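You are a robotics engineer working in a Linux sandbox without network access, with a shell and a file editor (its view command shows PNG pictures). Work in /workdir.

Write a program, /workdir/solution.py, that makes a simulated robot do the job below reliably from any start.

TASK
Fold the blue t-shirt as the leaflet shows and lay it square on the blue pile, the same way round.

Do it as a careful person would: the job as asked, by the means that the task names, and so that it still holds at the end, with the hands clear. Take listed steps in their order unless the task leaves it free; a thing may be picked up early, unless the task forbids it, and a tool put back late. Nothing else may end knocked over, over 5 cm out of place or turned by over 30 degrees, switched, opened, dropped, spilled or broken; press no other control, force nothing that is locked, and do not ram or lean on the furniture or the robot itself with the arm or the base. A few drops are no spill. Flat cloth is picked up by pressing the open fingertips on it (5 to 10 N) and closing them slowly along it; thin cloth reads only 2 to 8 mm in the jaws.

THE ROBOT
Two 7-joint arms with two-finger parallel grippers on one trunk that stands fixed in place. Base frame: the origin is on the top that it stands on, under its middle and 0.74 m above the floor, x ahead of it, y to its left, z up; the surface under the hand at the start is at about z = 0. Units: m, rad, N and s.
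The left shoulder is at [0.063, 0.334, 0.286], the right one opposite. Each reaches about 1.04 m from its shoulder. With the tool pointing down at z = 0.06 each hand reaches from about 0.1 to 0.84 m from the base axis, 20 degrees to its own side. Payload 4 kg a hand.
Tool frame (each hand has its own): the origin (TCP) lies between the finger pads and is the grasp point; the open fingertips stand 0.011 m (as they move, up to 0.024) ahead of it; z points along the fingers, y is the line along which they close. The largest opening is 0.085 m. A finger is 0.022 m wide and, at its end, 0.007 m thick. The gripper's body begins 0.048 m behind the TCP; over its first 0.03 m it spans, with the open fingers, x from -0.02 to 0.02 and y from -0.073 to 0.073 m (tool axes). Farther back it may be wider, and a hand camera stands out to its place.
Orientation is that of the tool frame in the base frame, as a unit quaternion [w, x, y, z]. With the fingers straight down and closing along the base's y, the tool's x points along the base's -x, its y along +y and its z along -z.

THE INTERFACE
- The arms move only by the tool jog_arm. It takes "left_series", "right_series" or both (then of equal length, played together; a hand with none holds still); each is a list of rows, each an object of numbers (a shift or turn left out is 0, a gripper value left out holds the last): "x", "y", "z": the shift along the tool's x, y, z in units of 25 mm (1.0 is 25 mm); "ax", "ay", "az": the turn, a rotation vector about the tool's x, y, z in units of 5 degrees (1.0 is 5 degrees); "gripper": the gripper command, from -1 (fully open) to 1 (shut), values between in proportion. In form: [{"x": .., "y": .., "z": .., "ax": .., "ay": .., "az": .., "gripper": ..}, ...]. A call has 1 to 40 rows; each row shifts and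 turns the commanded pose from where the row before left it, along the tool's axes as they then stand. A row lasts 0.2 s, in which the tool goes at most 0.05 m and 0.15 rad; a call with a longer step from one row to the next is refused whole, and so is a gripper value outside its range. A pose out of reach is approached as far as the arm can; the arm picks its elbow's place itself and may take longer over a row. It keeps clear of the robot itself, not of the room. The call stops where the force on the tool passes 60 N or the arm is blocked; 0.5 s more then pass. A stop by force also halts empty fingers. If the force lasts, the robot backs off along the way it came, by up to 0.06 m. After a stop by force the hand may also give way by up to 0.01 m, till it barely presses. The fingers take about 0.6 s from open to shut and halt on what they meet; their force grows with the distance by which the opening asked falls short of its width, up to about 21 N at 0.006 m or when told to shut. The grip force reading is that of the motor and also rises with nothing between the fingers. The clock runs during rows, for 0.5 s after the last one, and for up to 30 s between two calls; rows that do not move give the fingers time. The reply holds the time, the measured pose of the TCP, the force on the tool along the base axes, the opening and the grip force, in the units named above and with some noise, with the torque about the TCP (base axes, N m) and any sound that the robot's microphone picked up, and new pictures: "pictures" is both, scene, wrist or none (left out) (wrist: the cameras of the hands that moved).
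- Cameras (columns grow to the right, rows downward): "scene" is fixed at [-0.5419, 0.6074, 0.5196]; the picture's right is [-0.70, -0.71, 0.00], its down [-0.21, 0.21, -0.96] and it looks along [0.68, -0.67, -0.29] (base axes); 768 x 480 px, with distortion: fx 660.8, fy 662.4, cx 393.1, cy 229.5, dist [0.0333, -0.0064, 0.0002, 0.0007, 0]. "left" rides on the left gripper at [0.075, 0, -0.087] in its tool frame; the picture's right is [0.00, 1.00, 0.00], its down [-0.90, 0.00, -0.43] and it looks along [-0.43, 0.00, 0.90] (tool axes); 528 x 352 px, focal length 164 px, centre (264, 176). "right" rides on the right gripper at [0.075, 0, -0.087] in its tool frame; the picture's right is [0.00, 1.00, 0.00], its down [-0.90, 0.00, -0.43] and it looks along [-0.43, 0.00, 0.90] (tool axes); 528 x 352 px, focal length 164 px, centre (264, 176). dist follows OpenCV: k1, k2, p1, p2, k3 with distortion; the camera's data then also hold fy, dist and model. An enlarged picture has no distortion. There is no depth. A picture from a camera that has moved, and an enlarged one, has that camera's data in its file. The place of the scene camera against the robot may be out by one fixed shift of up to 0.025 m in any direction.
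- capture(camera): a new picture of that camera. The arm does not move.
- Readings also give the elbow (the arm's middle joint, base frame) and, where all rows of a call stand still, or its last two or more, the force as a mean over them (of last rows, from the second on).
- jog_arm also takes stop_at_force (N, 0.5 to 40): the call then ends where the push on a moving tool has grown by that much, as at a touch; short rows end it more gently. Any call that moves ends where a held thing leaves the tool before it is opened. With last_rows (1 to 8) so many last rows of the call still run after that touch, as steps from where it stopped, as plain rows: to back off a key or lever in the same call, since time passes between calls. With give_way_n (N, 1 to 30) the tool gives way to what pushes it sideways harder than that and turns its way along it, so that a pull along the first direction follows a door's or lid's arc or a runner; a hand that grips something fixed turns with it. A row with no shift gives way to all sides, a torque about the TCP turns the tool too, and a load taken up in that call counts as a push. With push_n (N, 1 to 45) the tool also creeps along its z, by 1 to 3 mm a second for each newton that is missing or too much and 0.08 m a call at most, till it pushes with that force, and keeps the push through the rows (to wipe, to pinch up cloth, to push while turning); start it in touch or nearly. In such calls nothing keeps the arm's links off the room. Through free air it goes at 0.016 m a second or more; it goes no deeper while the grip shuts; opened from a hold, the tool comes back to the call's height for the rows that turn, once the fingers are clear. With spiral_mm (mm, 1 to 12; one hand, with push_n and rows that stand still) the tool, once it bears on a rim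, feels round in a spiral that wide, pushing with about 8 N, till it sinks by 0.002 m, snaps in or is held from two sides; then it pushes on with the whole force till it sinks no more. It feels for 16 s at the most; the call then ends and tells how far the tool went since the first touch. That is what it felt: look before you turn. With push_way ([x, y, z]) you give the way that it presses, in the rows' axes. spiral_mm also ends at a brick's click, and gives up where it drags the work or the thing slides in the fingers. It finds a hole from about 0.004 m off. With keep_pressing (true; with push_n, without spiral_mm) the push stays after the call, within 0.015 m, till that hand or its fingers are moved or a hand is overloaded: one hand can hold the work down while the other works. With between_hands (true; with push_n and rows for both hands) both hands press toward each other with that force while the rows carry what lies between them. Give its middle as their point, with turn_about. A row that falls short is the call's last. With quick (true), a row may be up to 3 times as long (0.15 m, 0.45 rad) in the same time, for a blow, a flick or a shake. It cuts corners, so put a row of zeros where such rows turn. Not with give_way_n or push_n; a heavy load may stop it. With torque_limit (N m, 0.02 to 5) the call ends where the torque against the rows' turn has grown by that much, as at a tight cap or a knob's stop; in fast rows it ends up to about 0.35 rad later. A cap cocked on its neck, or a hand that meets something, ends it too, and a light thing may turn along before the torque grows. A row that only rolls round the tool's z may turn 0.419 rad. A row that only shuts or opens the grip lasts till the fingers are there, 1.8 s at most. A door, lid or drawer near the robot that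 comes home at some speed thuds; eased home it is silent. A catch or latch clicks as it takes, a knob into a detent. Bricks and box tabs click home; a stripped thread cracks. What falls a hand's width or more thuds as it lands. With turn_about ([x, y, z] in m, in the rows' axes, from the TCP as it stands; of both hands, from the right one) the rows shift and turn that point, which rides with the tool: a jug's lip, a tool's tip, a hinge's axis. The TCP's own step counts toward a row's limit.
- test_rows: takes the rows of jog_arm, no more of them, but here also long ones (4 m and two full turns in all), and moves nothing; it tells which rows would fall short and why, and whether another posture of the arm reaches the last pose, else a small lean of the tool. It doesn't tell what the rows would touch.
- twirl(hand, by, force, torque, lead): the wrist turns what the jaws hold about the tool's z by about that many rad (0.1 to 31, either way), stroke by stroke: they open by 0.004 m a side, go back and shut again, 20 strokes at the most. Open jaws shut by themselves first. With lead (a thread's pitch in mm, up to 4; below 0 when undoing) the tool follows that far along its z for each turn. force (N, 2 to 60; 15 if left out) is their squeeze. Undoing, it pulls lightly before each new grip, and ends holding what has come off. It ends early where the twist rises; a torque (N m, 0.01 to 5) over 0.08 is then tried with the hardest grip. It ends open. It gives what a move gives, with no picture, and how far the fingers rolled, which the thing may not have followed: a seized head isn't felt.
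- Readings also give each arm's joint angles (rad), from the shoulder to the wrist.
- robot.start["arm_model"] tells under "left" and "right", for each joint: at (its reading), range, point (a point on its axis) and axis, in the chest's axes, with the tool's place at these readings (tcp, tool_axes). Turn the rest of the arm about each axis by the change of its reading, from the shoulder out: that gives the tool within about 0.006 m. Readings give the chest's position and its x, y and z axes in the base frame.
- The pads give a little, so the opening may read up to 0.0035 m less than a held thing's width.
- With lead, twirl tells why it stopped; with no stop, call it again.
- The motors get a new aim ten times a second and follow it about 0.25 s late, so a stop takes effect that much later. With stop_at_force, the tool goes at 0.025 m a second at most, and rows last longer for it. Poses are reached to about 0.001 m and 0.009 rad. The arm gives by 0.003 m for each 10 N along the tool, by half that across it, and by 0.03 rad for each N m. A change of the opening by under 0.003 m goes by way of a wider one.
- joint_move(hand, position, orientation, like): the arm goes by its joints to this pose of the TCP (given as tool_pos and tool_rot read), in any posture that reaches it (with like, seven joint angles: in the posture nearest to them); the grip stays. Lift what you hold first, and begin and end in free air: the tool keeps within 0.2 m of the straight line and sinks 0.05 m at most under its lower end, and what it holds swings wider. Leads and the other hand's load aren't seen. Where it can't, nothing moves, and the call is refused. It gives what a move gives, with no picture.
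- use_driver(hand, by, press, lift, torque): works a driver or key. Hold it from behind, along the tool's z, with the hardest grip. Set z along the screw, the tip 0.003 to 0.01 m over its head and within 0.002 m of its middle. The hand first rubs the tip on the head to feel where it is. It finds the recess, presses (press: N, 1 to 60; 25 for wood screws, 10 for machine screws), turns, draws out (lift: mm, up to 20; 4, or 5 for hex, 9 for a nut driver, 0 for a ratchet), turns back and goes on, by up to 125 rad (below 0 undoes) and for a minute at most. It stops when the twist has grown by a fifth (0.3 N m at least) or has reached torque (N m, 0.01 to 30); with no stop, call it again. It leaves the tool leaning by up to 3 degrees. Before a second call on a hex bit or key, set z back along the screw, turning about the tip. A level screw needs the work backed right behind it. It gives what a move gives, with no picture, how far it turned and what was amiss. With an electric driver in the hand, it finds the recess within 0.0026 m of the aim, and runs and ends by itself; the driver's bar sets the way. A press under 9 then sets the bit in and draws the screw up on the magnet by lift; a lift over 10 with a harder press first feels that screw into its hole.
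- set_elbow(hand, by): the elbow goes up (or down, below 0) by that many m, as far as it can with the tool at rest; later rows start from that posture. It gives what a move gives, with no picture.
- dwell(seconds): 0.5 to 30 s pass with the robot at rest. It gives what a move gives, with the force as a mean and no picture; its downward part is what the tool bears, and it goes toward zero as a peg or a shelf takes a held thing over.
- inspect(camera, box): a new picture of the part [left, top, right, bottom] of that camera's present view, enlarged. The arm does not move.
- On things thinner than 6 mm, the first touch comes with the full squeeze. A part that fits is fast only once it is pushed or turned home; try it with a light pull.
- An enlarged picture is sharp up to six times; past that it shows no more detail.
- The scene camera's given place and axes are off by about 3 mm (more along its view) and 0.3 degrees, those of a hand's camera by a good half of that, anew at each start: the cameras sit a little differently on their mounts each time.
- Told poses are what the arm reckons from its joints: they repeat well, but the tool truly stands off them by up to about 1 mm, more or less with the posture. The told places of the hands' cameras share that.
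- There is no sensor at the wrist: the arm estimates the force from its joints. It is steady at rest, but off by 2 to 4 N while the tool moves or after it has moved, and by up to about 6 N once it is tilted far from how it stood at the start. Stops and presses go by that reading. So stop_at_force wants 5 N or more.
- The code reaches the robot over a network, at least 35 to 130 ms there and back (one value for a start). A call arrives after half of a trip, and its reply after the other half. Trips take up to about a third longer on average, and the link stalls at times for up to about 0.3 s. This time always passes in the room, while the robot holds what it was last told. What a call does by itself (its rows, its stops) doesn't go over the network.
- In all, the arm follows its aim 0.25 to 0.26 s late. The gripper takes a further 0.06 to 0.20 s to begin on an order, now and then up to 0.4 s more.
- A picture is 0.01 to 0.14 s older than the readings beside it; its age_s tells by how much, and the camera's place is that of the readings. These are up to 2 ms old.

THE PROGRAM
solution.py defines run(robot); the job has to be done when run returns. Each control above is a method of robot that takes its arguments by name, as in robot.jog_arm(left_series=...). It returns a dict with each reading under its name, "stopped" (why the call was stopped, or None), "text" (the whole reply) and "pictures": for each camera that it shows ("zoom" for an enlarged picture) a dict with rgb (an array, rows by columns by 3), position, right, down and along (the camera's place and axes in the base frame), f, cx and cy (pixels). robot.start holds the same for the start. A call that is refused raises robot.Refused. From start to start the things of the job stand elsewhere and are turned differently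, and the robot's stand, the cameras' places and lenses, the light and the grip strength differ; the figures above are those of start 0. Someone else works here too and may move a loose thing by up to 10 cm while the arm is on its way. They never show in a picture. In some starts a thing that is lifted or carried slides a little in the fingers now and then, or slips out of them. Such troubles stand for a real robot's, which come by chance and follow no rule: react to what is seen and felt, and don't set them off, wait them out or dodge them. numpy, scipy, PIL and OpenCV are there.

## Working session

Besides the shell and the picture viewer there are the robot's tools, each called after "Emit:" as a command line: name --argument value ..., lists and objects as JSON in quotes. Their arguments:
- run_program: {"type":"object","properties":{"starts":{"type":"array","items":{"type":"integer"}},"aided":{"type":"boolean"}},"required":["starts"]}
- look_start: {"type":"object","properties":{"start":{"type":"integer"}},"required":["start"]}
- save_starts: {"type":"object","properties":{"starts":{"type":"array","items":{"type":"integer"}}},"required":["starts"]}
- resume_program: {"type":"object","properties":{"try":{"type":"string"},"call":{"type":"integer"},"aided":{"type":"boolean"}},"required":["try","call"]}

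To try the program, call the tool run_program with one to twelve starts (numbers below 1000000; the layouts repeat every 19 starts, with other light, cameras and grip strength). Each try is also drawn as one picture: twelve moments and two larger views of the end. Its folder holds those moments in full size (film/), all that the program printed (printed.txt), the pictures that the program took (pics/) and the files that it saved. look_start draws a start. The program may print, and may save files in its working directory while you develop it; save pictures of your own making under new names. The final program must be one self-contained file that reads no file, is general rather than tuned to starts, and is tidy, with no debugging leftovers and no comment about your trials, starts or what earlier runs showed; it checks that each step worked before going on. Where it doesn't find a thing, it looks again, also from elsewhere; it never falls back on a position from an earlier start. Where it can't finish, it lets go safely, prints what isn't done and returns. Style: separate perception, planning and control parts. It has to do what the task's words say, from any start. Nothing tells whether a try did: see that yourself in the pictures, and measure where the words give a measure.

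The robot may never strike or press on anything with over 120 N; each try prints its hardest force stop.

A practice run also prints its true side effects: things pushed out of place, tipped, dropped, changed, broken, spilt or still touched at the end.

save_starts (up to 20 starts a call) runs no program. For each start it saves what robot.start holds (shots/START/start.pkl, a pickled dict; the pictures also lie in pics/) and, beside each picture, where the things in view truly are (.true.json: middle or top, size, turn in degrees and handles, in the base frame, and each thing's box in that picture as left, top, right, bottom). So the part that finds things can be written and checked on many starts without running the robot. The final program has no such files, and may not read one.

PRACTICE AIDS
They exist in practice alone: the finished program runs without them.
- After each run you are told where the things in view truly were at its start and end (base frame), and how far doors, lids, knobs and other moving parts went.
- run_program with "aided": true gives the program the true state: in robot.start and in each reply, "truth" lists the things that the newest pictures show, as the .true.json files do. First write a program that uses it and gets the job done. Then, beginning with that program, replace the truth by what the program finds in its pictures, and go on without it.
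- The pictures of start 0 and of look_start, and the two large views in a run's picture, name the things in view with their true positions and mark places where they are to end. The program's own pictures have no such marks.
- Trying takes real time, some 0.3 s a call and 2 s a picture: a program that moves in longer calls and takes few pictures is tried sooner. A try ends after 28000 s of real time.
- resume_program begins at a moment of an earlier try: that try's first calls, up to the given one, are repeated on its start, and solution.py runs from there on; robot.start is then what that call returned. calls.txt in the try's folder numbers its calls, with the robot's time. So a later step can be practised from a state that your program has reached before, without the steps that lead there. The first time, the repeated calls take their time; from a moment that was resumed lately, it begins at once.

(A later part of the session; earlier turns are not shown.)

```bash
cd /workdir && cat src/d_strokes.py
```

```text
# ======================================================================================================================
# Planning: strokes
# ======================================================================================================================

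APPROACH = .115
MARGIN = .02
SAFE_STRAIN = .75


@dataclass
class Pinch:
    """A hold on an edge of the cloth. One finger pins it, `bite` inside the edge; the other sweeps in from `clear` outside.

    `thickness` is that of the pressed cloth and `floor` the height of what it lies on. `run` is the way along the edge that
    ends up pointing to the other hand.
    """
    edge: np.ndarray
    inward: np.ndarray
    bite: float = .022
    clear: float = .006
    thickness: float = .002
    floor: float = 0.
    run: np.ndarray = None

    @property
    def gap(self):
        return self.bite + self.clear

    @property
    def held(self):
        """The place of the cloth that ends up at the shut fingertips."""
        return self.edge + self.inward * self.bite

    @property
    def height(self):
        return self.floor + .7 * self.thickness

    @property
    def lean(self):
        """The lean of the wrist that sets the outer finger on the floor while the inner one is on the cloth."""
        return -self.inward * self.thickness / (self.gap + FINGER_THICKNESS)


@dataclass
class Track:
    """The way of one hand's shut fingertips, with the hand's turn since the pinch and the lean of its wrist."""
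    tips: np.ndarray
    turned: np.ndarray
    lean: np.ndarray


class Stroke:
    """One move of the cloth with one hand or both, from the pinches to the release.

    `tracks` gives the ideal tracks for a batch of settings. `starts` are settings to begin the search from, and `scales`
    tell how far a setting may stray for one unit of cost. `play` tells the same, in degrees, for the hand at the pinch, on
    the way and at the release: its yaw, its lean along the fingers' width and its lean along their closing line. The fingers
    let go by `opening` and go on by `parting` as they draw back. With `widest`, the hands find their span by feel. A hold that
    has caught all layers keeps the fingers at least `full_hold` apart. A `rough` stroke is worth finishing with one hand.
    """
    pinches = ()
    starts = np.zeros((1, 0))
    scales = np.zeros(0)
    play = ((8, 10, 1.5), (8, 15, 20), (6, 12, 10))
    phases = ()
    speed = .15
    opening = .05
    parting = 0.
    widest = None
    full_hold = 0.
    rough = False

    def tracks(self, settings):
        raise NotImplementedError

    def faults(self, settings, tracks, room):
        """What speaks against the settings for the cloth's sake."""
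        return np.zeros((len(settings), 0))

    def collar_angle(self, settings, before):
        """Where the collar will point after the stroke; None if that cannot be told."""
        return before


@dataclass
class Plan:
    """For each hand: its pinch, its first posture and its poses. These run from over the pinch to clear of the cloth."""
    stroke: Stroke
    settings: np.ndarray
    pinches: dict
    postures: dict
    poses: dict
    cost: float
    strain: float
    mode: np.ndarray
    freedom: np.ndarray

    @property
    def safe(self):
        return self.strain < SAFE_STRAIN

    @property
    def price(self):
        return self.cost + 30 * self.strain + 200 * (not self.safe)


class Planner:
    """Bends a stroke's ideal tracks as little as it can till both arms can follow them freely."""
    PER_HAND = 10
    # For each round of the search: how many options stay in it, and how hard strains count.
    ROUNDS = ((24, .7), (16, .7), (12, .7), (10, 1.5), (8, 1.5), (6, 1.5), (6, 3), (5, 3), (4, 3), (4, 6), (3, 6), (2, 6), (2, 6),
              (1, 6))
    ROUGH_ROUNDS = ((12, .7), (7, .7), (5, 1.5), (3, 1.5), (3, 3), (2, 3), (2, 6), (1, 6), (1, 6))

    def __init__(self, arms, room):
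        self.arms, self.room, self.stiffness = arms, room, 1.
        self.random = np.random.default_rng(0)
        self.shunned, self.reached = set(), None

    def shun(self, plan):
        """Keeps the searches off a way of holding that the arms could not carry out."""
        self.shunned.add((type(plan.stroke), tuple(plan.mode)))

    def plan(self, stroke):
        """The best plan of a few searches."""
        plans = []
        for scatter in (0., .8, 1.3):
            plans.append(self.search(stroke, scatter=scatter))
            if plans[-1].price < 50:
                break
        return min(plans, key=lambda plan: plan.price)

    def refit(self, plan, at, postures):
        """A begun plan, fitted anew from its pose numbered `at` on, where the arms truly stand in `postures`."""
        self.reached = at, postures
        fresh = self.search(plan.stroke, plan)
        self.reached = None
        for hand in HANDS:
            fresh.poses[hand][:at], fresh.postures[hand][:at] = plan.poses[hand][:at], plan.postures[hand][:at]
        return fresh

    def search(self, stroke, begun=None, scatter=0., rounds=ROUNDS):
        """Tries both ways to share the pinches and both sides for each camera, and refines the most promising."""
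        modes = list(itertools.product((0, 1), repeat=3))
        options = list(itertools.product(stroke.starts, [m for m in modes if (type(stroke), m) not in self.shunned] or modes))
        free = np.ones(2 * self.PER_HAND + len(stroke.scales))
        if begun:
            options = [(begun.settings - begun.freedom[2 * self.PER_HAND:] * stroke.scales, begun.mode)]
            free[:4] = free[self.PER_HAND:self.PER_HAND + 4] = 0
        starts, modes = np.array([start for start, _ in options]), np.array([mode for _, mode in options])
        x = free * self.random.normal(0, scatter, (len(modes), len(free))) + (begun.freedom if begun else 0.)
        self.stiffness = rounds[0][1]
        costs = (self.judge(stroke, starts, modes, x)[0] ** 2).sum(1)
        for staying, self.stiffness in rounds:
            best = np.argsort(costs)[:staying]
            starts, modes, x = starts[best], modes[best], x[best]
            x, costs = self.improve(stroke, starts, modes, x, free)
        best = [np.argmin(costs)]
        _, strain, settings, poses, postures = self.judge(stroke, starts[best], modes[best], x[best])
        log('plan', type(stroke).__name__, '%.1f %.2f' % (costs.min(), strain.max()))  #D
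        return Plan(stroke, settings[0], dict(zip(HANDS[::1 - 2 * modes[best[0], 0]], stroke.pinches)),
                    {hand: postures[hand][0] for hand in HANDS},
                    {hand: list(zip(poses[hand][0][0], poses[hand][1][0])) for hand in HANDS},
                    costs.min(), strain.max(), modes[best[0]], x[best[0]])

    def improve(self, stroke, starts, modes, x, free):
        """One Levenberg-Marquardt step for every option."""
        def residuals(trials):
            repeats = trials.shape[1]
            found = self.judge(stroke, starts.repeat(repeats, 0), modes.repeat(repeats, 0), trials.reshape(-1, size))[0]
            return found.reshape(len(x), repeats, -1)

        size, nudge = x.shape[1], .02
        found = residuals(x[:, None] + nudge * np.eye(size + 1, size, -1))
        slopes = np.clip((found[:, 1:] - found[:, :1]) / nudge, -200, 200) * free[:, None]
        normal, gradient = slopes @ slopes.swapaxes(1, 2), slopes @ found[:, 0, :, None]
        steps = [np.zeros_like(x)]
        for damping, share in ((0, 1), (0, .5), (0, .15), (5, 1), (40, 1), (400, 1), (4000, 1)):
            step = -np.linalg.solve(normal + np.diag(damping + 1 - free), gradient)[..., 0]
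            steps.append(share * step / np.maximum(np.abs(step).max(1, keepdims=True) / 1.5, 1))
        trials = x[:, None] + np.stack(steps, 1)
        costs = (residuals(trials) ** 2).sum(2)
        return trials[np.arange(len(x)), costs.argmin(1)], costs.min(1)

    def judge(self, stroke, starts, modes, x):
        """Residuals of a batch of candidates. A strain of 1 stands for a touch or a joint at its stop."""
        settings = starts + x[:, 2 * self.PER_HAND:] * stroke.scales
        tracks = stroke.tracks(settings)
        poses, firsts, leaps = {}, {}, []
        at, reached = self.reached or (-1, None)
        for k, (hand, arm) in enumerate(self.arms.items()):
            own = x[:, k * self.PER_HAND:(k + 1) * self.PER_HAND]
            idle, role = np.divmod(modes[:, 0] ^ k, len(tracks))
            position, rotation = poses[hand] = self.hand_poses(stroke, tracks, role, modes[:, 1 + k], own[:, 1:])
            position[idle > 0], rotation[idle > 0] = REST[hand]
            if reached:
                place, axes = arm.pose(reached[hand])
                leaps += [(position[:, at] - place) / .05, (rotation[:, at] - axes).reshape(len(x), -1) / .25]
                position[:, :at + 1], rotation[:, :at + 1] = place, axes
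                firsts[hand] = np.tile(reached[hand], (len(x), 1))
            else:
                firsts[hand] = arm.posture(position[:, 0], rotation[:, 0], .6 * own[:, 0])
        postures, strains = self.follow(firsts, poses)
        strains = strains[..., at + 1:]
        crossed = np.maximum(poses['right'][0][:, [0, -1], 1] - poses['left'][0][:, [0, -1], 1], 0) / .1
        residuals = np.hstack([x, self.stiffness * strains.reshape(len(x), -1), crossed, *leaps,
                               stroke.faults(settings, tracks, self.room)])
        return residuals, strains, settings, poses, postures

    def follow(self, firsts, poses):
        """The postures in which the arms follow batches of poses, and the strains on the way."""
        postures, centres, strains = {}, {}, []
        for hand in HANDS:
            arm, (position, rotation) = self.arms[hand], poses[hand]
            aim, q = arm.within_reach(position, rotation), [firsts[hand]]
            for t in range(1, aim.shape[1]):
                nearer = (q[-1] + arm.step(q[-1], aim[:, t], rotation[:, t])) / 2
                for _ in range(2):
                    nearer = arm.step(nearer, aim[:, t], rotation[:, t])
                q.append(nearer)
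            q = postures[hand] = np.stack(q, 1)
            centres[hand] = arm.spheres(q)
            strains += [*(1 - self.room.gaps(centres[hand]) / MARGIN), (arm.stretch(position, rotation) - .982) / .02,
                        *np.moveaxis(1 - arm.room_in_joints(q) / JOINT_MARGINS, -1, 0)]
        strains.append(1 - between(centres['left'], centres['right']) / MARGIN)
        return postures, np.maximum(np.stack(strains, 1), 0)

    def is_free(self, postures, paths):
        """Whether the hands can go from these postures through these lists of poses; a hand without one stays."""
        count, poses = max(map(len, paths.values())), {}
        for hand in HANDS:
            now = self.arms[hand].pose(postures[hand])
            poses[hand] = [np.array(part)[None] for part in zip(now, *paths.get(hand, [now] * count))]
        strains = self.follow({hand: postures[hand][None] for hand in HANDS}, poses)[1]
        return bool(np.all(strains <= np.maximum(strains[..., :1] + .1, 1.1)))

    @staticmethod
    def hand_poses(stroke, tracks, role, camera_side, freedom):
        """TCP positions and rotations of the hand that takes the pinch numbered `role`."""
        def own(name, *shape):
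            both = [np.broadcast_to(getattr(track, name), (len(role), len(stroke.phases)) + shape) for track in tracks]
            return np.stack(both)[role, np.arange(len(role))]

        blend = np.maximum(1 - np.abs(np.array(stroke.phases)[:, None] - np.arange(3)), 0)
        knots = freedom.reshape(-1, 3, 3) * np.array(stroke.play) * DEG
        knots[:, 1:, 0] += knots[:, :1, 0]
        extra = blend @ knots
        first = np.array([bearing(pinch.inward) for pinch in stroke.pinches])[role] + math.pi * (camera_side - .5)
        yaw = first[:, None] + own('turned') + extra[..., 0]
        side = heading(yaw)
        lean = own('lean', 2) + blend[:, :1] * np.array([pinch.lean for pinch in stroke.pinches])[role, None]
        rotation = tool_frame(yaw, lean + extra[..., 1:2] * side + extra[..., 2:] * left_of(side))
        corner = FINGER_WIDTH / 2 * np.abs(rotation[..., 2, :1])
        position = own('tips', 3) - TIP * rotation[..., 2] + UP * corner
        over = position[:, :1] - APPROACH * rotation[:, :1, :, 2]
        onward = raised(unit(np.diff(own('tips', 3)[:, -2:, :2], axis=1)), 0.)
        off = position[:, -1:] - .04 * rotation[:, -1:, :, 2] + stroke.parting * onward
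        rotation = rotation[:, [0, *range(len(stroke.phases)), -1, -1]]
        return np.concatenate([over, position, off, off - .06 * rotation[:, -1:, :, 2] + .01 * UP], 1), rotation


class Fold(Stroke):
    """Carries an edge over a crease. `crease` has its first axis pointing the way that the edge goes."""

    def __init__(self, pinches, crease, lean, landing, pull):
        self.pinches = pinches
        share = np.linspace(0, 1, 9)
        self.phases = 2 * share
        self.ideal = []
        middle = np.mean([crease.local(pinch.held)[1] for pinch in pinches])
        for pinch in pinches:
            radius, side = crease.local(pinch.held) * (-1, 1)
            ahead, arch = -radius * np.cos(math.pi * share), np.sin(math.pi * share)
            height = pinch.height + (landing - pinch.height) * share + min(radius + .006, .78 * radius + .018) * arch
            side = side + np.sign(side - middle) * pull * np.minimum(4 * share, 1)
            self.ideal.append(Track(raised(crease.world(np.stack([ahead, side], -1)), height), 0 * share,
                                    lean * share[:, None] * crease.along))

    def tracks(self, settings):
        return self.ideal


class Drag(Stroke):
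    """Draws the cloth along by an edge, as from the frame `source` to the frame `target`."""
    SLACK = .006
    speed = .08
    opening = .04
    parting = .015

    def __init__(self, pinches, source, target):
        self.pinches, self.phases = pinches, np.linspace(0, 2, 5)
        share = np.array([0, .1, .5, .8, 1])
        self.ideal = []
        for pinch in pinches:
            way = target.world(source.local(pinch.held)) - pinch.held - self.SLACK * pinch.inward
            tips = raised(pinch.held + share[:, None] * way, pinch.height + .008 * np.sign(share))
            self.ideal.append(Track(tips, share * wrap(target.angle - source.angle), -40 * DEG * share[:, None] * pinch.inward))

    def tracks(self, settings):
        return self.ideal


class Lay(Stroke):
    """Lifts the cloth by two pinches till it hangs free, and draws it down flat with the hands going ahead of it.

    The settings are where the middle between the hands ends, how far the line between them turns, the way of the hands (1 to
    the left of the line from the first pinch to the second, -1 to its right), the detour that they make in carrying, how far
    the cloth slides once it has touched down, and how far each wrist leans ahead at the end.
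    """
    RISE, CARRY, SINK = 4, 8, 7
< truncated lines 311-331 >
...e way down: the step, the way still to go, the height, and the shares of the slide and the span."""
        return [(0, self.drop + .02, self.drop + .02, 1, 1), (1, self.drop - .045, self.drop - .03, 1, 1),
                (self.SINK - 1, .04, self.landing + .008, 0, 1), (self.SINK, 0, self.landing, 0, .97)]

    def tracks(self, settings):
        def ramp(before, count):
            return np.clip((np.arange(len(self.phases)) - before) / count, 0, 1)

        rise, carry, sink = ramp(0, self.RISE), ramp(self.RISE - 1, self.CARRY), ramp(self.RISE + self.CARRY, self.SINK)
        first, second = self.pinches[0].held, self.pinches[1].held
        end = self.end(settings)
        steps, *columns = np.array(self.descent()).T
        behind, height, sliding, taut = (np.interp(sink * self.SINK, steps, column) for column in columns)
        behind, height = behind + settings[:, 6:7] * sliding, self.floor + height
        height = self.pinches[0].height * (1 - rise) + height * rise
        middle = (first + second) / 2 * (1 - carry[:, None]) + (end.origin - behind[..., None] * end.along) * carry[:, None]
        middle = middle + settings[:, None, 4:6] * np.sin(math.pi * carry)[:, None]
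        turned = settings[:, 2:3] * carry
        spread = ramp(self.RISE + self.CARRY - 1, 1) if self.widest else rise
        span = length(second - first) * (1 - spread) + self.span * spread * taut
        ahead = heading(self.line + turned + settings[:, 3:4] * math.pi / 2)
        tracks = []
        for pinch, sign, lean in zip(self.pinches, (-1, 1), settings.T[7:, :, None]):
            twist = 0 if pinch.run is None else wrap(bearing(sign * (first - second)) - bearing(pinch.run))
            trailing = np.maximum(-lean, 0) * sink
            tips = raised(middle + sign * span[:, None] / 2 * heading(self.line + turned) - .03 * trailing[..., None] * ahead,
                          height + .035 * trailing)
            tracks.append(Track(tips, turned + twist * rise, (15 * DEG * (rise - sink) + lean * sink)[..., None] * ahead))
        return tracks

    def faults(self, settings, tracks, room):
        """The cloth has to hang clear in front of the robot, to come down on free table and to be let go off the pile."""
        first, second = (track.tips[:, self.RISE:] for track in tracks)
        top = np.linspace(first, second, 5, axis=-2)
        hanging = top[:, :self.CARRY + 1, ::2] - self.drop * UP
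        faults = [(.02 - room.distances(hanging).min(0)) / .04, (.06 - top[..., 0].min(-1)) / .02,
                  (.1 - length(top[..., None, :2] - COLUMNS).min((-1, -2))) / .015, (.6 * self.slide - settings[:, 6]) / .008]
        if self.footprint is not None:
            faults += [(.015 - room.free_table(self.end(settings).world(self.footprint))) / .015,
                       (.07 - room.pile.distance(top[:, -1, ::4])) / .01]
        return np.maximum(np.hstack([fault.reshape(len(settings), -1) for fault in faults]), 0)


class Shake(Lay):
    """Lays crumpled cloth out near `place` by two of its tips; the hands find by feel how far apart they can go."""
    play = ((25, 14, 4), (35, 25, 35), (25, 20, 2))
    drop, landing, widest = .44, .02, .42

    def __init__(self, pinches, place, ways=(1, -1), span=.28):
        span = max(length(pinches[0].edge - pinches[1].edge), span)
        self.footprint = np.array([(-back * self.drop, side * (span + back * .12)) for back in np.linspace(0, 1, 6)
                                   for side in np.linspace(-.5, .5, 5)])
        super().__init__(pinches, span, Frame(place.world((SHIRT_LENGTH, 0)), place.angle), ways, (.04, .04, .3))

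    def collar_angle(self, settings, before):
        return None


class ShoulderLay(Lay):
    """Lays the shirt near `place` by its shoulders, with the same face up."""
    play = ((15, 12, 3), (30, 25, 35), (20, 20, 2))
    drop, landing, widest = .4, .016, .3
    footprint = SHIRT_SPOTS - (.36, 0)

    def __init__(self, shoulders, place):
        pinches = [Pinch(*shoulder, bite=.028, thickness=.003) for shoulder in shoulders]
        span = max(length(pinches[0].held - pinches[1].held), .24)
        super().__init__(pinches, span, Frame(place.world((.36, 0)), place.angle), (-1,), (.04, .04, .3))

    def collar_angle(self, settings, before):
        return self.end(settings).angle[0]


class HemLay(Lay):
    """Lays the shirt face down on `place` by the corners of its hem, or only somewhere near if it need not be `exact`."""
    drop, widest = SHIRT_LENGTH - .019, HEM_WIDTH - .025

    def __init__(self, frame, corners, face_up, place, edge=None, exact=True):
        pinches = []
        for side, corner in zip((-1, 1), corners):
            spot = corner - (.016 if exact else .045) * side * frame.across
            pinches.append(Pinch(edge(spot, -frame.along) if edge else spot, frame.along, run=-side * frame.across))
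        if not exact:
            self.widest, self.footprint = self.widest - .058, (.02, 0) - SHIRT_SPOTS
        super().__init__(pinches, self.widest, Frame(place.world((.02, 0)), place.angle + math.pi), (-1 if face_up else 1,),
                         (.006, .006, .03) if exact else (.04, .04, .3))

    def collar_angle(self, settings, before):
        return self.end(settings).angle[0] + math.pi


class TurnOver(Lay):
    """Lays the folded shirt on the pile by its crease. A wrist that cannot get ahead of its fingers there trails behind."""
    BITE, SPAN = .031, .125
    speed, slide, lean, opening, full_hold, rough = .22, .03, 35 * DEG, .04, .0046, False

    def __init__(self, packet, pile, edge=None):
        frame, half = packet.frame, packet.size[0] / 2
        pinches = [Pinch(edge(spot, -frame.along) if edge else spot, frame.along, self.BITE, .008, .003)
                   for spot in frame.world([(-half, -self.SPAN / 2), (-half, self.SPAN / 2)])]
        self.drop, self.floor = 2 * half - self.BITE + .005, pile.top
        end = Frame(pile.frame.world((self.BITE - half - .014, 0)), pile.frame.angle + math.pi)
        super().__init__(pinches, 1.03 * self.SPAN, end, (-1,), (.02, .003, .015))
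        ways = [(0, 1, 1)] + [(short, *leans) for short in (0, -.04) for leans in ((-1.2, 1), (1, -1.2))]
        self.starts = np.array([(short, *start[1:7], *self.lean * np.array(leans))
                                for start in self.starts for short, *leans in ways])

    def descent(self):
        """The shirt is let down beside the pile and drawn in over its edge, which smooths the hanging layers shut.

        The hands come down in an arc about that edge, so that the cloth pulls on it only lightly.
        """
        return [(0, self.drop + .03, self.drop + .02, 1, 1), (1, self.drop + .015, self.drop - .04, 1, 1),
                (2, self.drop - .02, self.drop - .06, 0, 1), (4, .11, .098, 0, 1), (5, .078, .06, 0, 1), (6, .04, .028, 0, 1),
                (self.SINK, 0, self.landing, 0, .99)]

    def faults(self, settings, tracks, room):
        short, trailing = settings[:, :1], np.minimum(settings[:, 7:], 0)
        return np.hstack([super().faults(settings, tracks, room), 4 * np.tanh(short / .015), short / .012, 4 * trailing])


# ======================================================================================================================
# Planning: the leaflet's steps as strokes
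# ======================================================================================================================

def shake_out(cloth, tips, place, face_down=True):
    """Lays the cloth out by two tips. For it to come `face_down`, what is on top stays on top unless it shows the print."""
    bulk = np.sign(Frame(tips[0][0], bearing(tips[1][0] - tips[0][0])).local(cloth.middle)[1])
    ways = [bulk if cloth.sun_showing > .1 else -bulk] if face_down else (1, -1)
    return Shake([Pinch(*tip, bite=.028, thickness=.003) for tip in tips], place, ways)


def side_fold(frame, long, side, edge=None):
    """Folds in the side toward `side` of the frame's second axis. `edge` finds the cloth's edge; without it, it is ideal."""
    outward = side * frame.across
    spots = frame.world([(.025, side * .15), (long - .085, side * .17)])
    pinches = [Pinch(edge(spot, outward) if edge else spot, -outward) for spot in spots]
    low, high = frame.world([(s, side * half_width(s)) for s in (0, long)])
    return Fold(pinches, Frame(low, bearing(-side * left_of(high - low))), 25 * DEG, .012, .004)


def tuck(frame, s, w):
    """Folds in what sticks out to (s, w). A sleeve that lay under the body sticks out a little and turns about its seam."""
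    side, out = np.sign(w), abs(w) - half_width(s)
    pinch = Pinch(frame.world((s, w)), -side * frame.across, min(out, .022))
    crease = .05 if s > .2 and out < .055 else min(half_width(s), abs(w) - pinch.bite - .01)
    return Fold([pinch], Frame(frame.world((s, side * crease)), bearing(pinch.inward)), 25 * DEG, .02, 0.)


def hem_fold(frame, long, edge=None):
    """Folds the hem up till it is just short of the collar."""
    spots = frame.world([(0, -.064), (0, .064)])
    pinches = [Pinch(edge(spot, -frame.along) if edge else spot, frame.along, thickness=.003) for spot in spots]
    return Fold(pinches, Frame(frame.world(((long - .016) / 2, 0)), frame.angle), 35 * DEG, .022, .004)


def square_up(frame, packet, pile):
    """Draws the folded shirt square on the pile, by the point of its crease from which the rest trails to its place.

    None if that would take a push.
    """
    half, shift = packet.size[0] / 2, frame.local(pile.frame.origin)
    gyration = length(packet.size) ** 2 / 14
    aside = (-half * shift[1] - gyration * wrap(pile.frame.angle - frame.angle)) / min(shift[0], -.006)
    spot = -half, np.clip(aside, -.06, .06)
    if frame.local(pile.frame.world(spot))[0] > -half - .006:
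        return None
    return Drag([Pinch(frame.world(spot), frame.along, .022, .012, .003, pile.top + .005)], frame, pile.frame)


def take_back(frame, pile, place):
    """Lifts a shirt off the pile by its shoulders, so that it falls open, and lays it on the table."""
    spots = frame.world([(pile.size[0] / 2 - .008, w) for w in (-.06, .06)])
    return Shake([Pinch(spot, -frame.along, .03, .012, .003, pile.top + .006) for spot in spots], place, span=.12)


def tip_pairs(cloth, room):
    tips = [tip for tip in cloth.tips() if room.distances(raised(tip[0] + .02 * tip[1], .06)).min() > .035]
    return list(itertools.combinations(tips, 2))


def plan_shake(planner, cloth, stage, left_at=()):
    """A plan to take the cloth by two tips far apart; of open cloth, by two that lie along one side.

    Tips that the hands have just `left_at` would hang as before, so others go first.
    """
    def worth(pair):
        across = Frame(pair[0][0], bearing(pair[1][0] - pair[0][0])).local(cloth.outline)[:, 1]
        again = sum(length(tip - spot) < .07 for tip, _ in pair for spot in left_at)
        return length(pair[0][0] - pair[1][0]) - 1.5 * (cloth.area > .06) * min(across.max(), -across.min()) - .08 * again ** 2

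    pairs = tip_pairs(cloth, planner.room)
    worths = np.array([worth(pair) for pair in pairs]) + planner.random.normal(0, .012 * len(left_at), len(pairs))
    plans = []
    for number in np.argsort(-worths)[:20]:
        plan = planner.plan(shake_out(cloth, pairs[number], stage))
        price = plan.price
        if price > 150:
            plan = planner.plan(shake_out(cloth, pairs[number], stage, face_down=False))
            price = plan.price + 120
        if plan.price < 180:
            plans.append((price - 2000 * worths[number], number, plan))
            if price < 80 or len(plans) > 3:
                break
    return min(plans)[2] if plans else None


def plan_lay(planner, shirt, stage, place, by_shoulders):
    """A plan to lay the shirt by its shoulders or its hem; None unless they show and can be reached."""
    if not shirt.hem_shows:
        return None
    strokes = [ShoulderLay(shirt.shoulders, goal) for goal in (place, stage) if by_shoulders]
    strokes += [HemLay(shirt.frame, shirt.hem_corners, shirt.face_up, place, shirt.cloth.edge, exact) for exact in (True, False)]
    return next((plan for plan in map(planner.plan, strokes) if plan.price < 110), None)


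def roomiest_place(room, angle, spots):
    """The frame, turned by `angle`, in which the spread shirt and hands at `spots` on both its sides have the most room."""
    x, y = np.meshgrid(np.arange(.1, .45, .01), np.arange(-.25, .25, .01))
    frames = Frame(np.stack([x.ravel(), y.ravel()], -1)[:, None] - SHIRT_LENGTH / 2 * heading(angle), angle)
    pinches = frames.world([(s, sign * w) for sign in (-1, 1) for s, w in spots])
    cloth = np.maximum(.02 - room.free_table(frames.world(SHIRT_SPOTS)), 0) / np.where(np.abs(SHIRT_SPOTS[:, 1]) > .18, .025, .01)
    hands = np.maximum(.1 - room.distances(raised(pinches, .1)).min(0), 0) / .04
    cramped = np.maximum(.27 - length(pinches[:, :, None] - COLUMNS).min(-1), 0) / .06
    costs = (cloth ** 2).sum(1) + (hands ** 2 + cramped ** 2).sum(1) * 4 / len(spots)
    return Frame(frames.origin[costs.argmin(), 0], angle), costs.min()


def cheapest_place(planner, angles, spots, strokes):
    """Of the roomiest places at these angles, the one whose `strokes` suit the arms best."""
    places = []
    for place, price in sorted((roomiest_place(planner.room, angle, spots) for angle in angles), key=lambda found: found[1])[:10]:
        for stroke in strokes(place):
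            if not places or price < min(places)[0]:
                price += planner.search(stroke, rounds=Planner.ROUGH_ROUNDS).price
        places.append((price, len(places), place))
        log('place', round(place.angle / DEG), place.world((.216, 0)), price)  #D
    return min(places)[2]


def ideal_hem_lay(source, place):
    return HemLay(source, source.world([(0, -HEM_WIDTH / 2), (0, HEM_WIDTH / 2)]), False, place)


def choose_place(planner):
    """Where to spread the shirt so that all of its folds and the way to the pile suit the arms."""
    def strokes(place):
        packet = Pile(Frame(place.world((SHIRT_LENGTH - pile.size[0] / 2, 0)), place.angle), pile.size, 0.)
        return (side_fold(place, SHIRT_LENGTH, -1), side_fold(place, SHIRT_LENGTH, 1), hem_fold(place, SHIRT_LENGTH),
                TurnOver(packet, pile), ideal_hem_lay(place, place))

    pile = planner.room.pile
    spots = (.02, .14), (.31, .19), (.41, .07), (0, .07)
    return cheapest_place(planner, pile.frame.angle + np.arange(140, 321, 10) * DEG, spots, strokes)


def choose_stage(planner, cloth, place):
    """Where to shake the shirt out so that it can be laid from there on its place."""
    def strokes(stage):
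        return shake_out(cloth, tips, stage), ideal_hem_lay(stage, place)

    tips = max(tip_pairs(cloth, planner.room), key=lambda pair: length(pair[0][0] - pair[1][0]), default=None)
    return cheapest_place(planner, np.arange(0, 360, 20) * DEG, ((0, .14), (.41, .15)), strokes) if tips else place
```

```bash
cd /workdir && cat src/e_control.py; sed -n 305,335p src/d_strokes.py
```

```text
# ======================================================================================================================
# Control
# ======================================================================================================================

WIDEST = .085
ROW_TIME, ROW_SHIFT, ROW_TURN = .2, .025, 5 * DEG


class Trouble(Exception):
    """A step did not work as it should."""


class Missed(Trouble):
    """The hands did not get hold of the cloth, or had to put it back."""


class NoWay(Missed):
    """The empty hands cannot get to where they should."""


def tip_ahead(gap):
    """How far the fingertips stand ahead of the TCP; they swing back on their links as they open."""
    return TIP - .05715 * (.9947 - math.sqrt(1 - (gap / .1143 - .103) ** 2))


class Body:
    """The robot's arms, fingers and cameras."""

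    def __init__(self, robot):
        self.robot, self.reading = robot, robot.start
        self.arms = {hand: Arm(robot.start['arm_model'][hand], robot.start['chest position'], robot.start['chest axes'])
                     for hand in HANDS}
        self.room = Room()
        self.planner = Planner(self.arms, self.room)
        self.aims = {hand: self.pose(hand) for hand in HANDS}
        self.gaps = {hand: self.gap(hand) for hand in HANDS}
        self.mounts = {hand: self.mount(hand, robot.start['pictures'][hand]) for hand in HANDS}

    @property
    def fell_short(self):
        return 'out of reach' in self.reading['text']

    def pose(self, hand):
        quaternion = np.roll(self.reading[hand + '_tool_rot'], -1)
        return np.array(self.reading[hand + '_tool_pos']), Rotation.from_quat(quaternion).as_matrix()

    def gap(self, hand):
        return self.reading[hand + '_finger_gap']

    def postures(self):
        return {hand: np.array(self.reading[hand + '_joint angles']) for hand in HANDS}

    def picture(self, hand, box=None):
        reply = self.robot.capture(camera=hand) if box is None else self.robot.inspect(camera=hand, box=box)
        return next(iter(reply['pictures'].values()))

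    def close_up(self, hand, point, reach):
        """An enlarged picture of what lies within about `reach` of a point."""
        mount, (position, rotation) = self.mounts[hand], self.pose(hand)
        camera = dict(mount, **{name: rotation @ mount[name] for name in ('right', 'down', 'along')},
                      position=position + rotation @ mount['position'])
        pixels = project(camera, point + reach * raised(heading(np.arange(12) * 30 * DEG), 0.))
        whole = np.array(mount['rgb'].shape[1::-1])
        size = whole * min((np.ptp(pixels, axis=0) / whole).max(), 1)
        corner = np.clip((pixels.min(0) + pixels.max(0) - size) / 2, 0, whole - size)
        return self.picture(hand, np.r_[corner, corner + size].astype(int).tolist())

    def mount(self, hand, picture):
        """A picture's camera data in the axes of its hand."""
        position, rotation = self.pose(hand)
        return dict(picture, **{name: picture[name] @ rotation for name in ('right', 'down', 'along')},
                    position=(picture['position'] - position) @ rotation)

    def play(self, paths, speed=.15, gaps=None):
        """Moves the hands together through lists of poses, and their fingers through like lists of `gaps`.

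        Tells how many of the poses are behind them: they halt early where one falls short or loses its hold.
        """
        rows = {hand: [] for hand in paths}
        for number, poses in enumerate(zip(*paths.values())):
            legs = [(position - self.aims[hand][0], Rotation.from_matrix(self.aims[hand][1].T @ rotation).as_rotvec())
                    for hand, (position, rotation) in zip(paths, poses)]
            count = max(math.ceil(max(length(shift) / (speed * ROW_TIME), length(spin) / .14, 1)) for shift, spin in legs)
            for hand, pose, (shift, spin) in zip(paths, poses, legs):
                gap = gaps[hand][number] if gaps else self.gaps[hand]
                for k, opening in enumerate(np.linspace(self.gaps[hand], gap, count + 1)[1:]):
                    axes = self.aims[hand][1] @ turn(spin * k / count)
                    step = np.r_[shift @ axes / ROW_SHIFT, spin / ROW_TURN] / count
                    rows[hand].append(dict(zip(('x', 'y', 'z', 'ax', 'ay', 'az'), step.tolist())))
                    if gap != self.gaps[hand]:
                        rows[hand][-1]['gripper'] = float(np.clip(1 - 2 * opening / WIDEST, -1, 1))
                self.aims[hand], self.gaps[hand] = pose, gap
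        for first in range(0, max(map(len, rows.values())), 40):
            self.jog({hand: rows[hand][first:first + 40] for hand in rows})
            if self.reading['stopped'] or self.fell_short:
                self.aims.update({hand: self.pose(hand) for hand in rows})
                self.check()
                return 1 + int(np.argmin(sum(length([position for position, _ in path] - self.aims[hand][0])
                                             for hand, path in paths.items())))
        return max(map(len, paths.values()))

    def jog(self, rows):
        try:
            self.reading = self.robot.jog_arm(**{hand + '_series': series for hand, series in rows.items()})
        except self.robot.Refused as refusal:
            self.reading = self.robot.dwell(seconds=.5)
            self.aims = {hand: self.pose(hand) for hand in HANDS}
            self.gaps = {hand: self.gap(hand) for hand in HANDS}
            raise Missed(str(refusal)) from refusal

    def check(self):
        """A move that has ended early for a lost hold is left to the caller; any other stop is trouble."""
        if self.reading['stopped'] and 'left the tool' not in self.reading['stopped']:
            raise Trouble(self.reading['stopped'])

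    def set_fingers(self, gaps):
        self.play({hand: [self.aims[hand]] for hand in gaps}, gaps={hand: [gap] for hand, gap in gaps.items()})

    def joint_move(self, hand, posture):
        """Tells whether the robot took the arm to this posture."""
        position, rotation = self.arms[hand].pose(posture)
        try:
            self.reading = self.robot.joint_move(hand=hand, position=position.tolist(), like=posture.tolist(),
                                                 orientation=np.roll(Rotation.from_matrix(rotation).as_quat(), 1).tolist())
        except self.robot.Refused:
            return False
        self.aims[hand] = self.pose(hand)
        self.check()
        return True

    def swing(self, hand, posture):
        """Takes an arm to a posture by its joints. Where the robot will not do that so near to itself, the arm is jogged."""
        way = np.linspace(self.postures()[hand], posture, 17)[1:]
        while len(way):
            counts = {math.ceil(share * len(way)) for share in (1, .75, .5)}
            done = next((count for count in sorted(counts, reverse=True) if self.joint_move(hand, way[count - 1])), 0)
            if not done:
                done, path = 4, {hand: [self.arms[hand].pose(q) for q in way[:4]]}
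                if not self.planner.is_free(self.postures(), path):
                    raise NoWay(f'the {hand} arm has no free way')
                self.play(path)
            way = way[done:]

    def route(self, goals):
        postures, resting, random = self.postures(), self.reaching(REST), np.random.default_rng(0)
        for hand, arm in self.arms.items():
            if (length(arm.spheres(goals[hand]) - arm.spheres(postures[hand])) - STRAY).max() < .01:
                goals = dict(goals, **{hand: postures[hand]})
        for effort in ((60, .03), (100, .025), (120, .016), (200, .012), (300, .012)):
            maps = [Roadmap(self.arms[hand], self.room, np.array([postures[hand], goals[hand], resting[hand]]), *effort, random)
                    for hand in HANDS]
            if route := find_route(maps):
                return route
        raise NoWay('the arms have no free way')

    def travel(self, goals):
        """Takes the empty hands to postures, one arm at a time."""
        route = self.route(goals)
        log('travel', [hand[0] for hand, _ in route])  #D
        for hand, posture in route:
            if np.abs(posture - self.postures()[hand]).max() > .01:
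                self.swing(hand, posture)

    def reaching(self, poses):
        return {hand: self.arms[hand].posture(position[None], rotation[None], np.zeros(1))[0]
                for hand, (position, rotation) in poses.items()}

    def rest(self):
        self.travel(self.reaching(REST))
        if min(self.gaps.values()) < .08:
            self.set_fingers(dict.fromkeys(HANDS, WIDEST))


class Handler:
    """Plays planned strokes."""

    def __init__(self, body):
        self.body, self.planner = body, body.planner
        self.misses, self.looked_again = 0, False

    def perform(self, plan, cloth=None):
        """Plays a plan and gives it as it was played. Where it cannot be finished, the cloth goes back the way it came."""
        if not plan or not plan.safe:
            raise NoWay('the arms have no room for the next move')
        log('PLAN', type(plan.stroke).__name__, 'cost %.1f strain %.2f' % (plan.cost, plan.strain), plan.mode, plan.settings, [[round(math.degrees(math.acos(-plan.poses[h][i][1][2, 2]))) for i in (1, len(plan.poses[h]) // 2, -2)] for h in HANDS])  #D
        try:
            self.body.travel({hand: plan.postures[hand][0] for hand in HANDS})
            self.take_hold(plan, cloth)
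        except NoWay:
            self.planner.shun(plan)
            raise
        stroke, at, last = plan.stroke, 1, len(plan.poses['left']) - 3
        if stroke.widest:
            at = self.follow(plan, at, Lay.RISE + Lay.CARRY)
            if at == Lay.RISE + Lay.CARRY:
                plan = self.stretch(plan, at)
        at = self.follow(plan, at, last, not stroke.rough)
        if at < last and (stroke.rough or self.holds(plan)):
            plan = self.planner.refit(plan, at, self.body.postures())
            log('REFIT', at, round(plan.price))  #D
            at = self.follow(plan, at, last, not stroke.rough) if plan.safe else at
        keep('held', pics=[self.body.picture(hand) for hand in plan.pinches])  #D
        if at < last:
            slipped = not self.holds(plan)
            if not slipped:
                self.planner.shun(plan)
            self.release(plan, self.follow(plan, at, 1), 0)
            raise Missed('the cloth has slipped from the fingers' if slipped else 'an arm cannot follow its way')
        self.release(plan, last, last + 2)
        self.planner.shunned.clear()
        return plan

    def take_hold(self, plan, cloth):
        """Pinches as planned, after a last look from close by at the edges of `cloth`, and lifts a little to feel the hold.

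        After a miss the fingers press harder and reach further in.
        """
        body, deeper = self.body, .006 * min(self.misses, 2)
        shifts = dict.fromkeys(plan.pinches, 0.)
        widths = {hand: pinch.gap + deeper for hand, pinch in plan.pinches.items()}

        def pose(hand, back, gap):
            position, rotation = plan.poses[hand][1]
            offset = raised((shifts[hand] + deeper - gap / 2) * plan.pinches[hand].inward, tip_ahead(gap) - TIP - deeper / 6)
            return position + offset - back * rotation[:, 2], rotation

        def come_down(*backs):
            body.play({hand: [pose(hand, back, width) for back in backs] for hand, width in widths.items()}, .2,
                      {hand: [width] * len(backs) for hand, width in widths.items()})
            if body.fell_short:
                raise NoWay('a hand cannot get down to the cloth')

        come_down(.055)
        for hand, pinch in plan.pinches.items():
            keep('hover', pic=body.picture(hand), point=pinch.held, inward=pinch.inward, gap=pinch.gap)  #D
            shift = edge_shift(body.picture(hand), cloth, pinch.edge, pinch.inward) if cloth else 0.
            if shift is None and not self.looked_again:
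                self.looked_again = True
                raise Missed('the shirt has moved')
            shifts[hand] = shift or 0.
        self.looked_again = False
        come_down(.03, .012, .004, 0)
        count = int((min(widths.values()) - .007) / .0034)
        sweeps = {hand: np.linspace(width, .007, count + 1)[1:] for hand, width in widths.items()}
        body.play({hand: [pose(hand, 0, gap) for gap in sweep] for hand, sweep in sweeps.items()}, gaps=sweeps)
        lifts = .0003, .0006, .001, .004, .014
        body.play({hand: [pose(hand, lift, .007) for lift in lifts] for hand in widths},
                  gaps=dict.fromkeys(widths, [0.] * len(lifts)))
        log('GRIP', np.array([body.gap(hand) for hand in widths]))  #D
        enough = max(.0012, plan.stroke.full_hold * (self.misses < 2))
        self.misses = self.misses + 1 if min(map(body.gap, widths)) < enough else 0
        if self.misses:
            body.play({hand: [pose(hand, .004, .007)] for hand in widths})
            raise Missed('a pinch has not caught the cloth')

    def holds(self, plan):
        return min(map(self.body.gap, plan.pinches)) > .0007

    def follow(self, plan, at, goal, holding=False):
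        """Goes through a plan's poses in short legs, each checked from the postures that the arms have truly taken.

        Gives the number of the pose at which the hands end.
        """
        body, way, halts = self.body, 1 if goal > at else -1, 0
        while at != goal and halts < 3 and (self.holds(plan) or not holding):
            paths = {hand: [plan.poses[hand][k] for k in range(at + way, goal + way, way)[:8]] for hand in plan.pinches}
            log('dev', *[np.abs(body.postures()[h] - plan.postures[h][at]).max() for h in HANDS])  #D
            if not self.planner.is_free(body.postures(), paths):
                log('REPOSTURE')  #D
                for hand in paths:
                    if length(body.aims[hand][0] - plan.poses[hand][at][0]) < .04:
                        body.joint_move(hand, plan.postures[hand][at])
                if not self.planner.is_free(body.postures(), paths):
                    break
            at += way * body.play(paths, plan.stroke.speed)
            lag = max(length(body.pose(hand)[0] - plan.poses[hand][at][0]) for hand in paths)
            halts = halts + 1 if body.fell_short and lag > .015 else 0
        return at

    def stretch(self, plan, at):
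        """The plan with the hands as far apart as the hanging cloth and the room allow."""
        span = self.feel_span(plan)
        for plan.stroke.span in np.unique(np.linspace(span, min(span, plan.stroke.span), 4))[::-1]:
            fresh = self.planner.refit(plan, at, self.body.postures())
            if fresh.price < plan.price + 40:
                break
        return fresh

    def feel_span(self, plan):
        """Moves the hands apart till the cloth pulls on them. Gives the span at which it is just taut."""
        body, pulls = self.body, []
        while True:
            tips = [body.aims[hand][0] + TIP * body.aims[hand][1][:, 2] for hand in HANDS]
            span, line = length(tips[0] - tips[1]), unit(tips[0] - tips[1])
            step = min(.022, plan.stroke.widest - span)
            paths = {hand: [(body.aims[hand][0] + sign * step / 2 * line, body.aims[hand][1])]
                     for hand, sign in zip(HANDS, (1, -1))}
            if step < .003 or len(pulls) > 20 or not self.holds(plan) or not self.planner.is_free(body.postures(), paths):
                return span
            body.play(paths)
            pulls.append(np.subtract(body.reading['right_wrist_force'], body.reading['left_wrist_force']) @ line / 2)
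            log('pull', span + step, pulls[-1])  #D
            if pulls[-1] > min(min(pulls), 2.) + 3.:
                return span + step - .028

    def release(self, plan, at, goal):
        self.body.set_fingers(dict.fromkeys(plan.pinches, plan.stroke.opening))
        if self.follow(plan, at, goal) != goal:
            self.let_go()

    def let_go(self):
        """Opens the fingers and draws back any hand that is down at the work."""
        body = self.body
        body.set_fingers(dict.fromkeys(HANDS, .04))
        for hand, (position, rotation) in list(body.aims.items()):
            paths = [{hand: [(position + shift, rotation)]} for shift in (-.08 * rotation[:, 2], .08 * UP, .04 * UP)]
            paths = [path for path in paths if position[2] < .16 and self.planner.is_free(body.postures(), path)]
            if paths:
                body.play(paths[0])



    The settings are where the middle between the hands ends, how far the line between them turns, the way of the hands (1 to
    the left of the line from the first pinch to the second, -1 to its right), the detour that they make in carrying, how far
    the cloth slides once it has touched down, and how far each wrist leans ahead at the end.
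    """
    RISE, CARRY, SINK = 4, 8, 7
    play = ((10, 10, 2), (20, 25, 30), (12, 18, 2))
    speed, parting, rough = .25, .02, True
    drop, floor, slide, lean, landing = SHIRT_LENGTH, 0., .08, 25 * DEG, .012
    footprint = None

    def __init__(self, pinches, span, end, ways, scales):
        self.pinches, self.span = pinches, span
        self.goal = end
        self.line = bearing(pinches[1].held - pinches[0].held)
        starts = [[0, 0, wrap(end.angle - way * math.pi / 2 - self.line) + lap, way, 0, 0, self.slide, self.lean, self.lean]
                  for way in ways for lap in (0, -2 * math.pi, 2 * math.pi)]
        self.starts = np.array([start for start in starts if abs(start[2]) < 240 * DEG])
        self.scales = np.r_[scales, 0, .12, .12, .025, .3, .3]
        self.phases = np.r_[np.linspace(0, 1, self.RISE + 1), np.ones(self.CARRY), np.linspace(1, 2, self.SINK + 1)[1:]]

    def end(self, settings):
        angle = self.line + settings[..., 2] + settings[..., 3] * math.pi / 2
        return Frame(self.goal.world(settings[..., None, :2]), angle[..., None])

    def descent(self):
        """Marks of the way down: the step, the way still to go, the height, and the shares of the slide and the span."""
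        return [(0, self.drop + .02, self.drop + .02, 1, 1), (1, self.drop - .045, self.drop - .03, 1, 1),
                (self.SINK - 1, .04, self.landing + .008, 0, 1), (self.SINK, 0, self.landing, 0, .97)]

    def tracks(self, settings):
```

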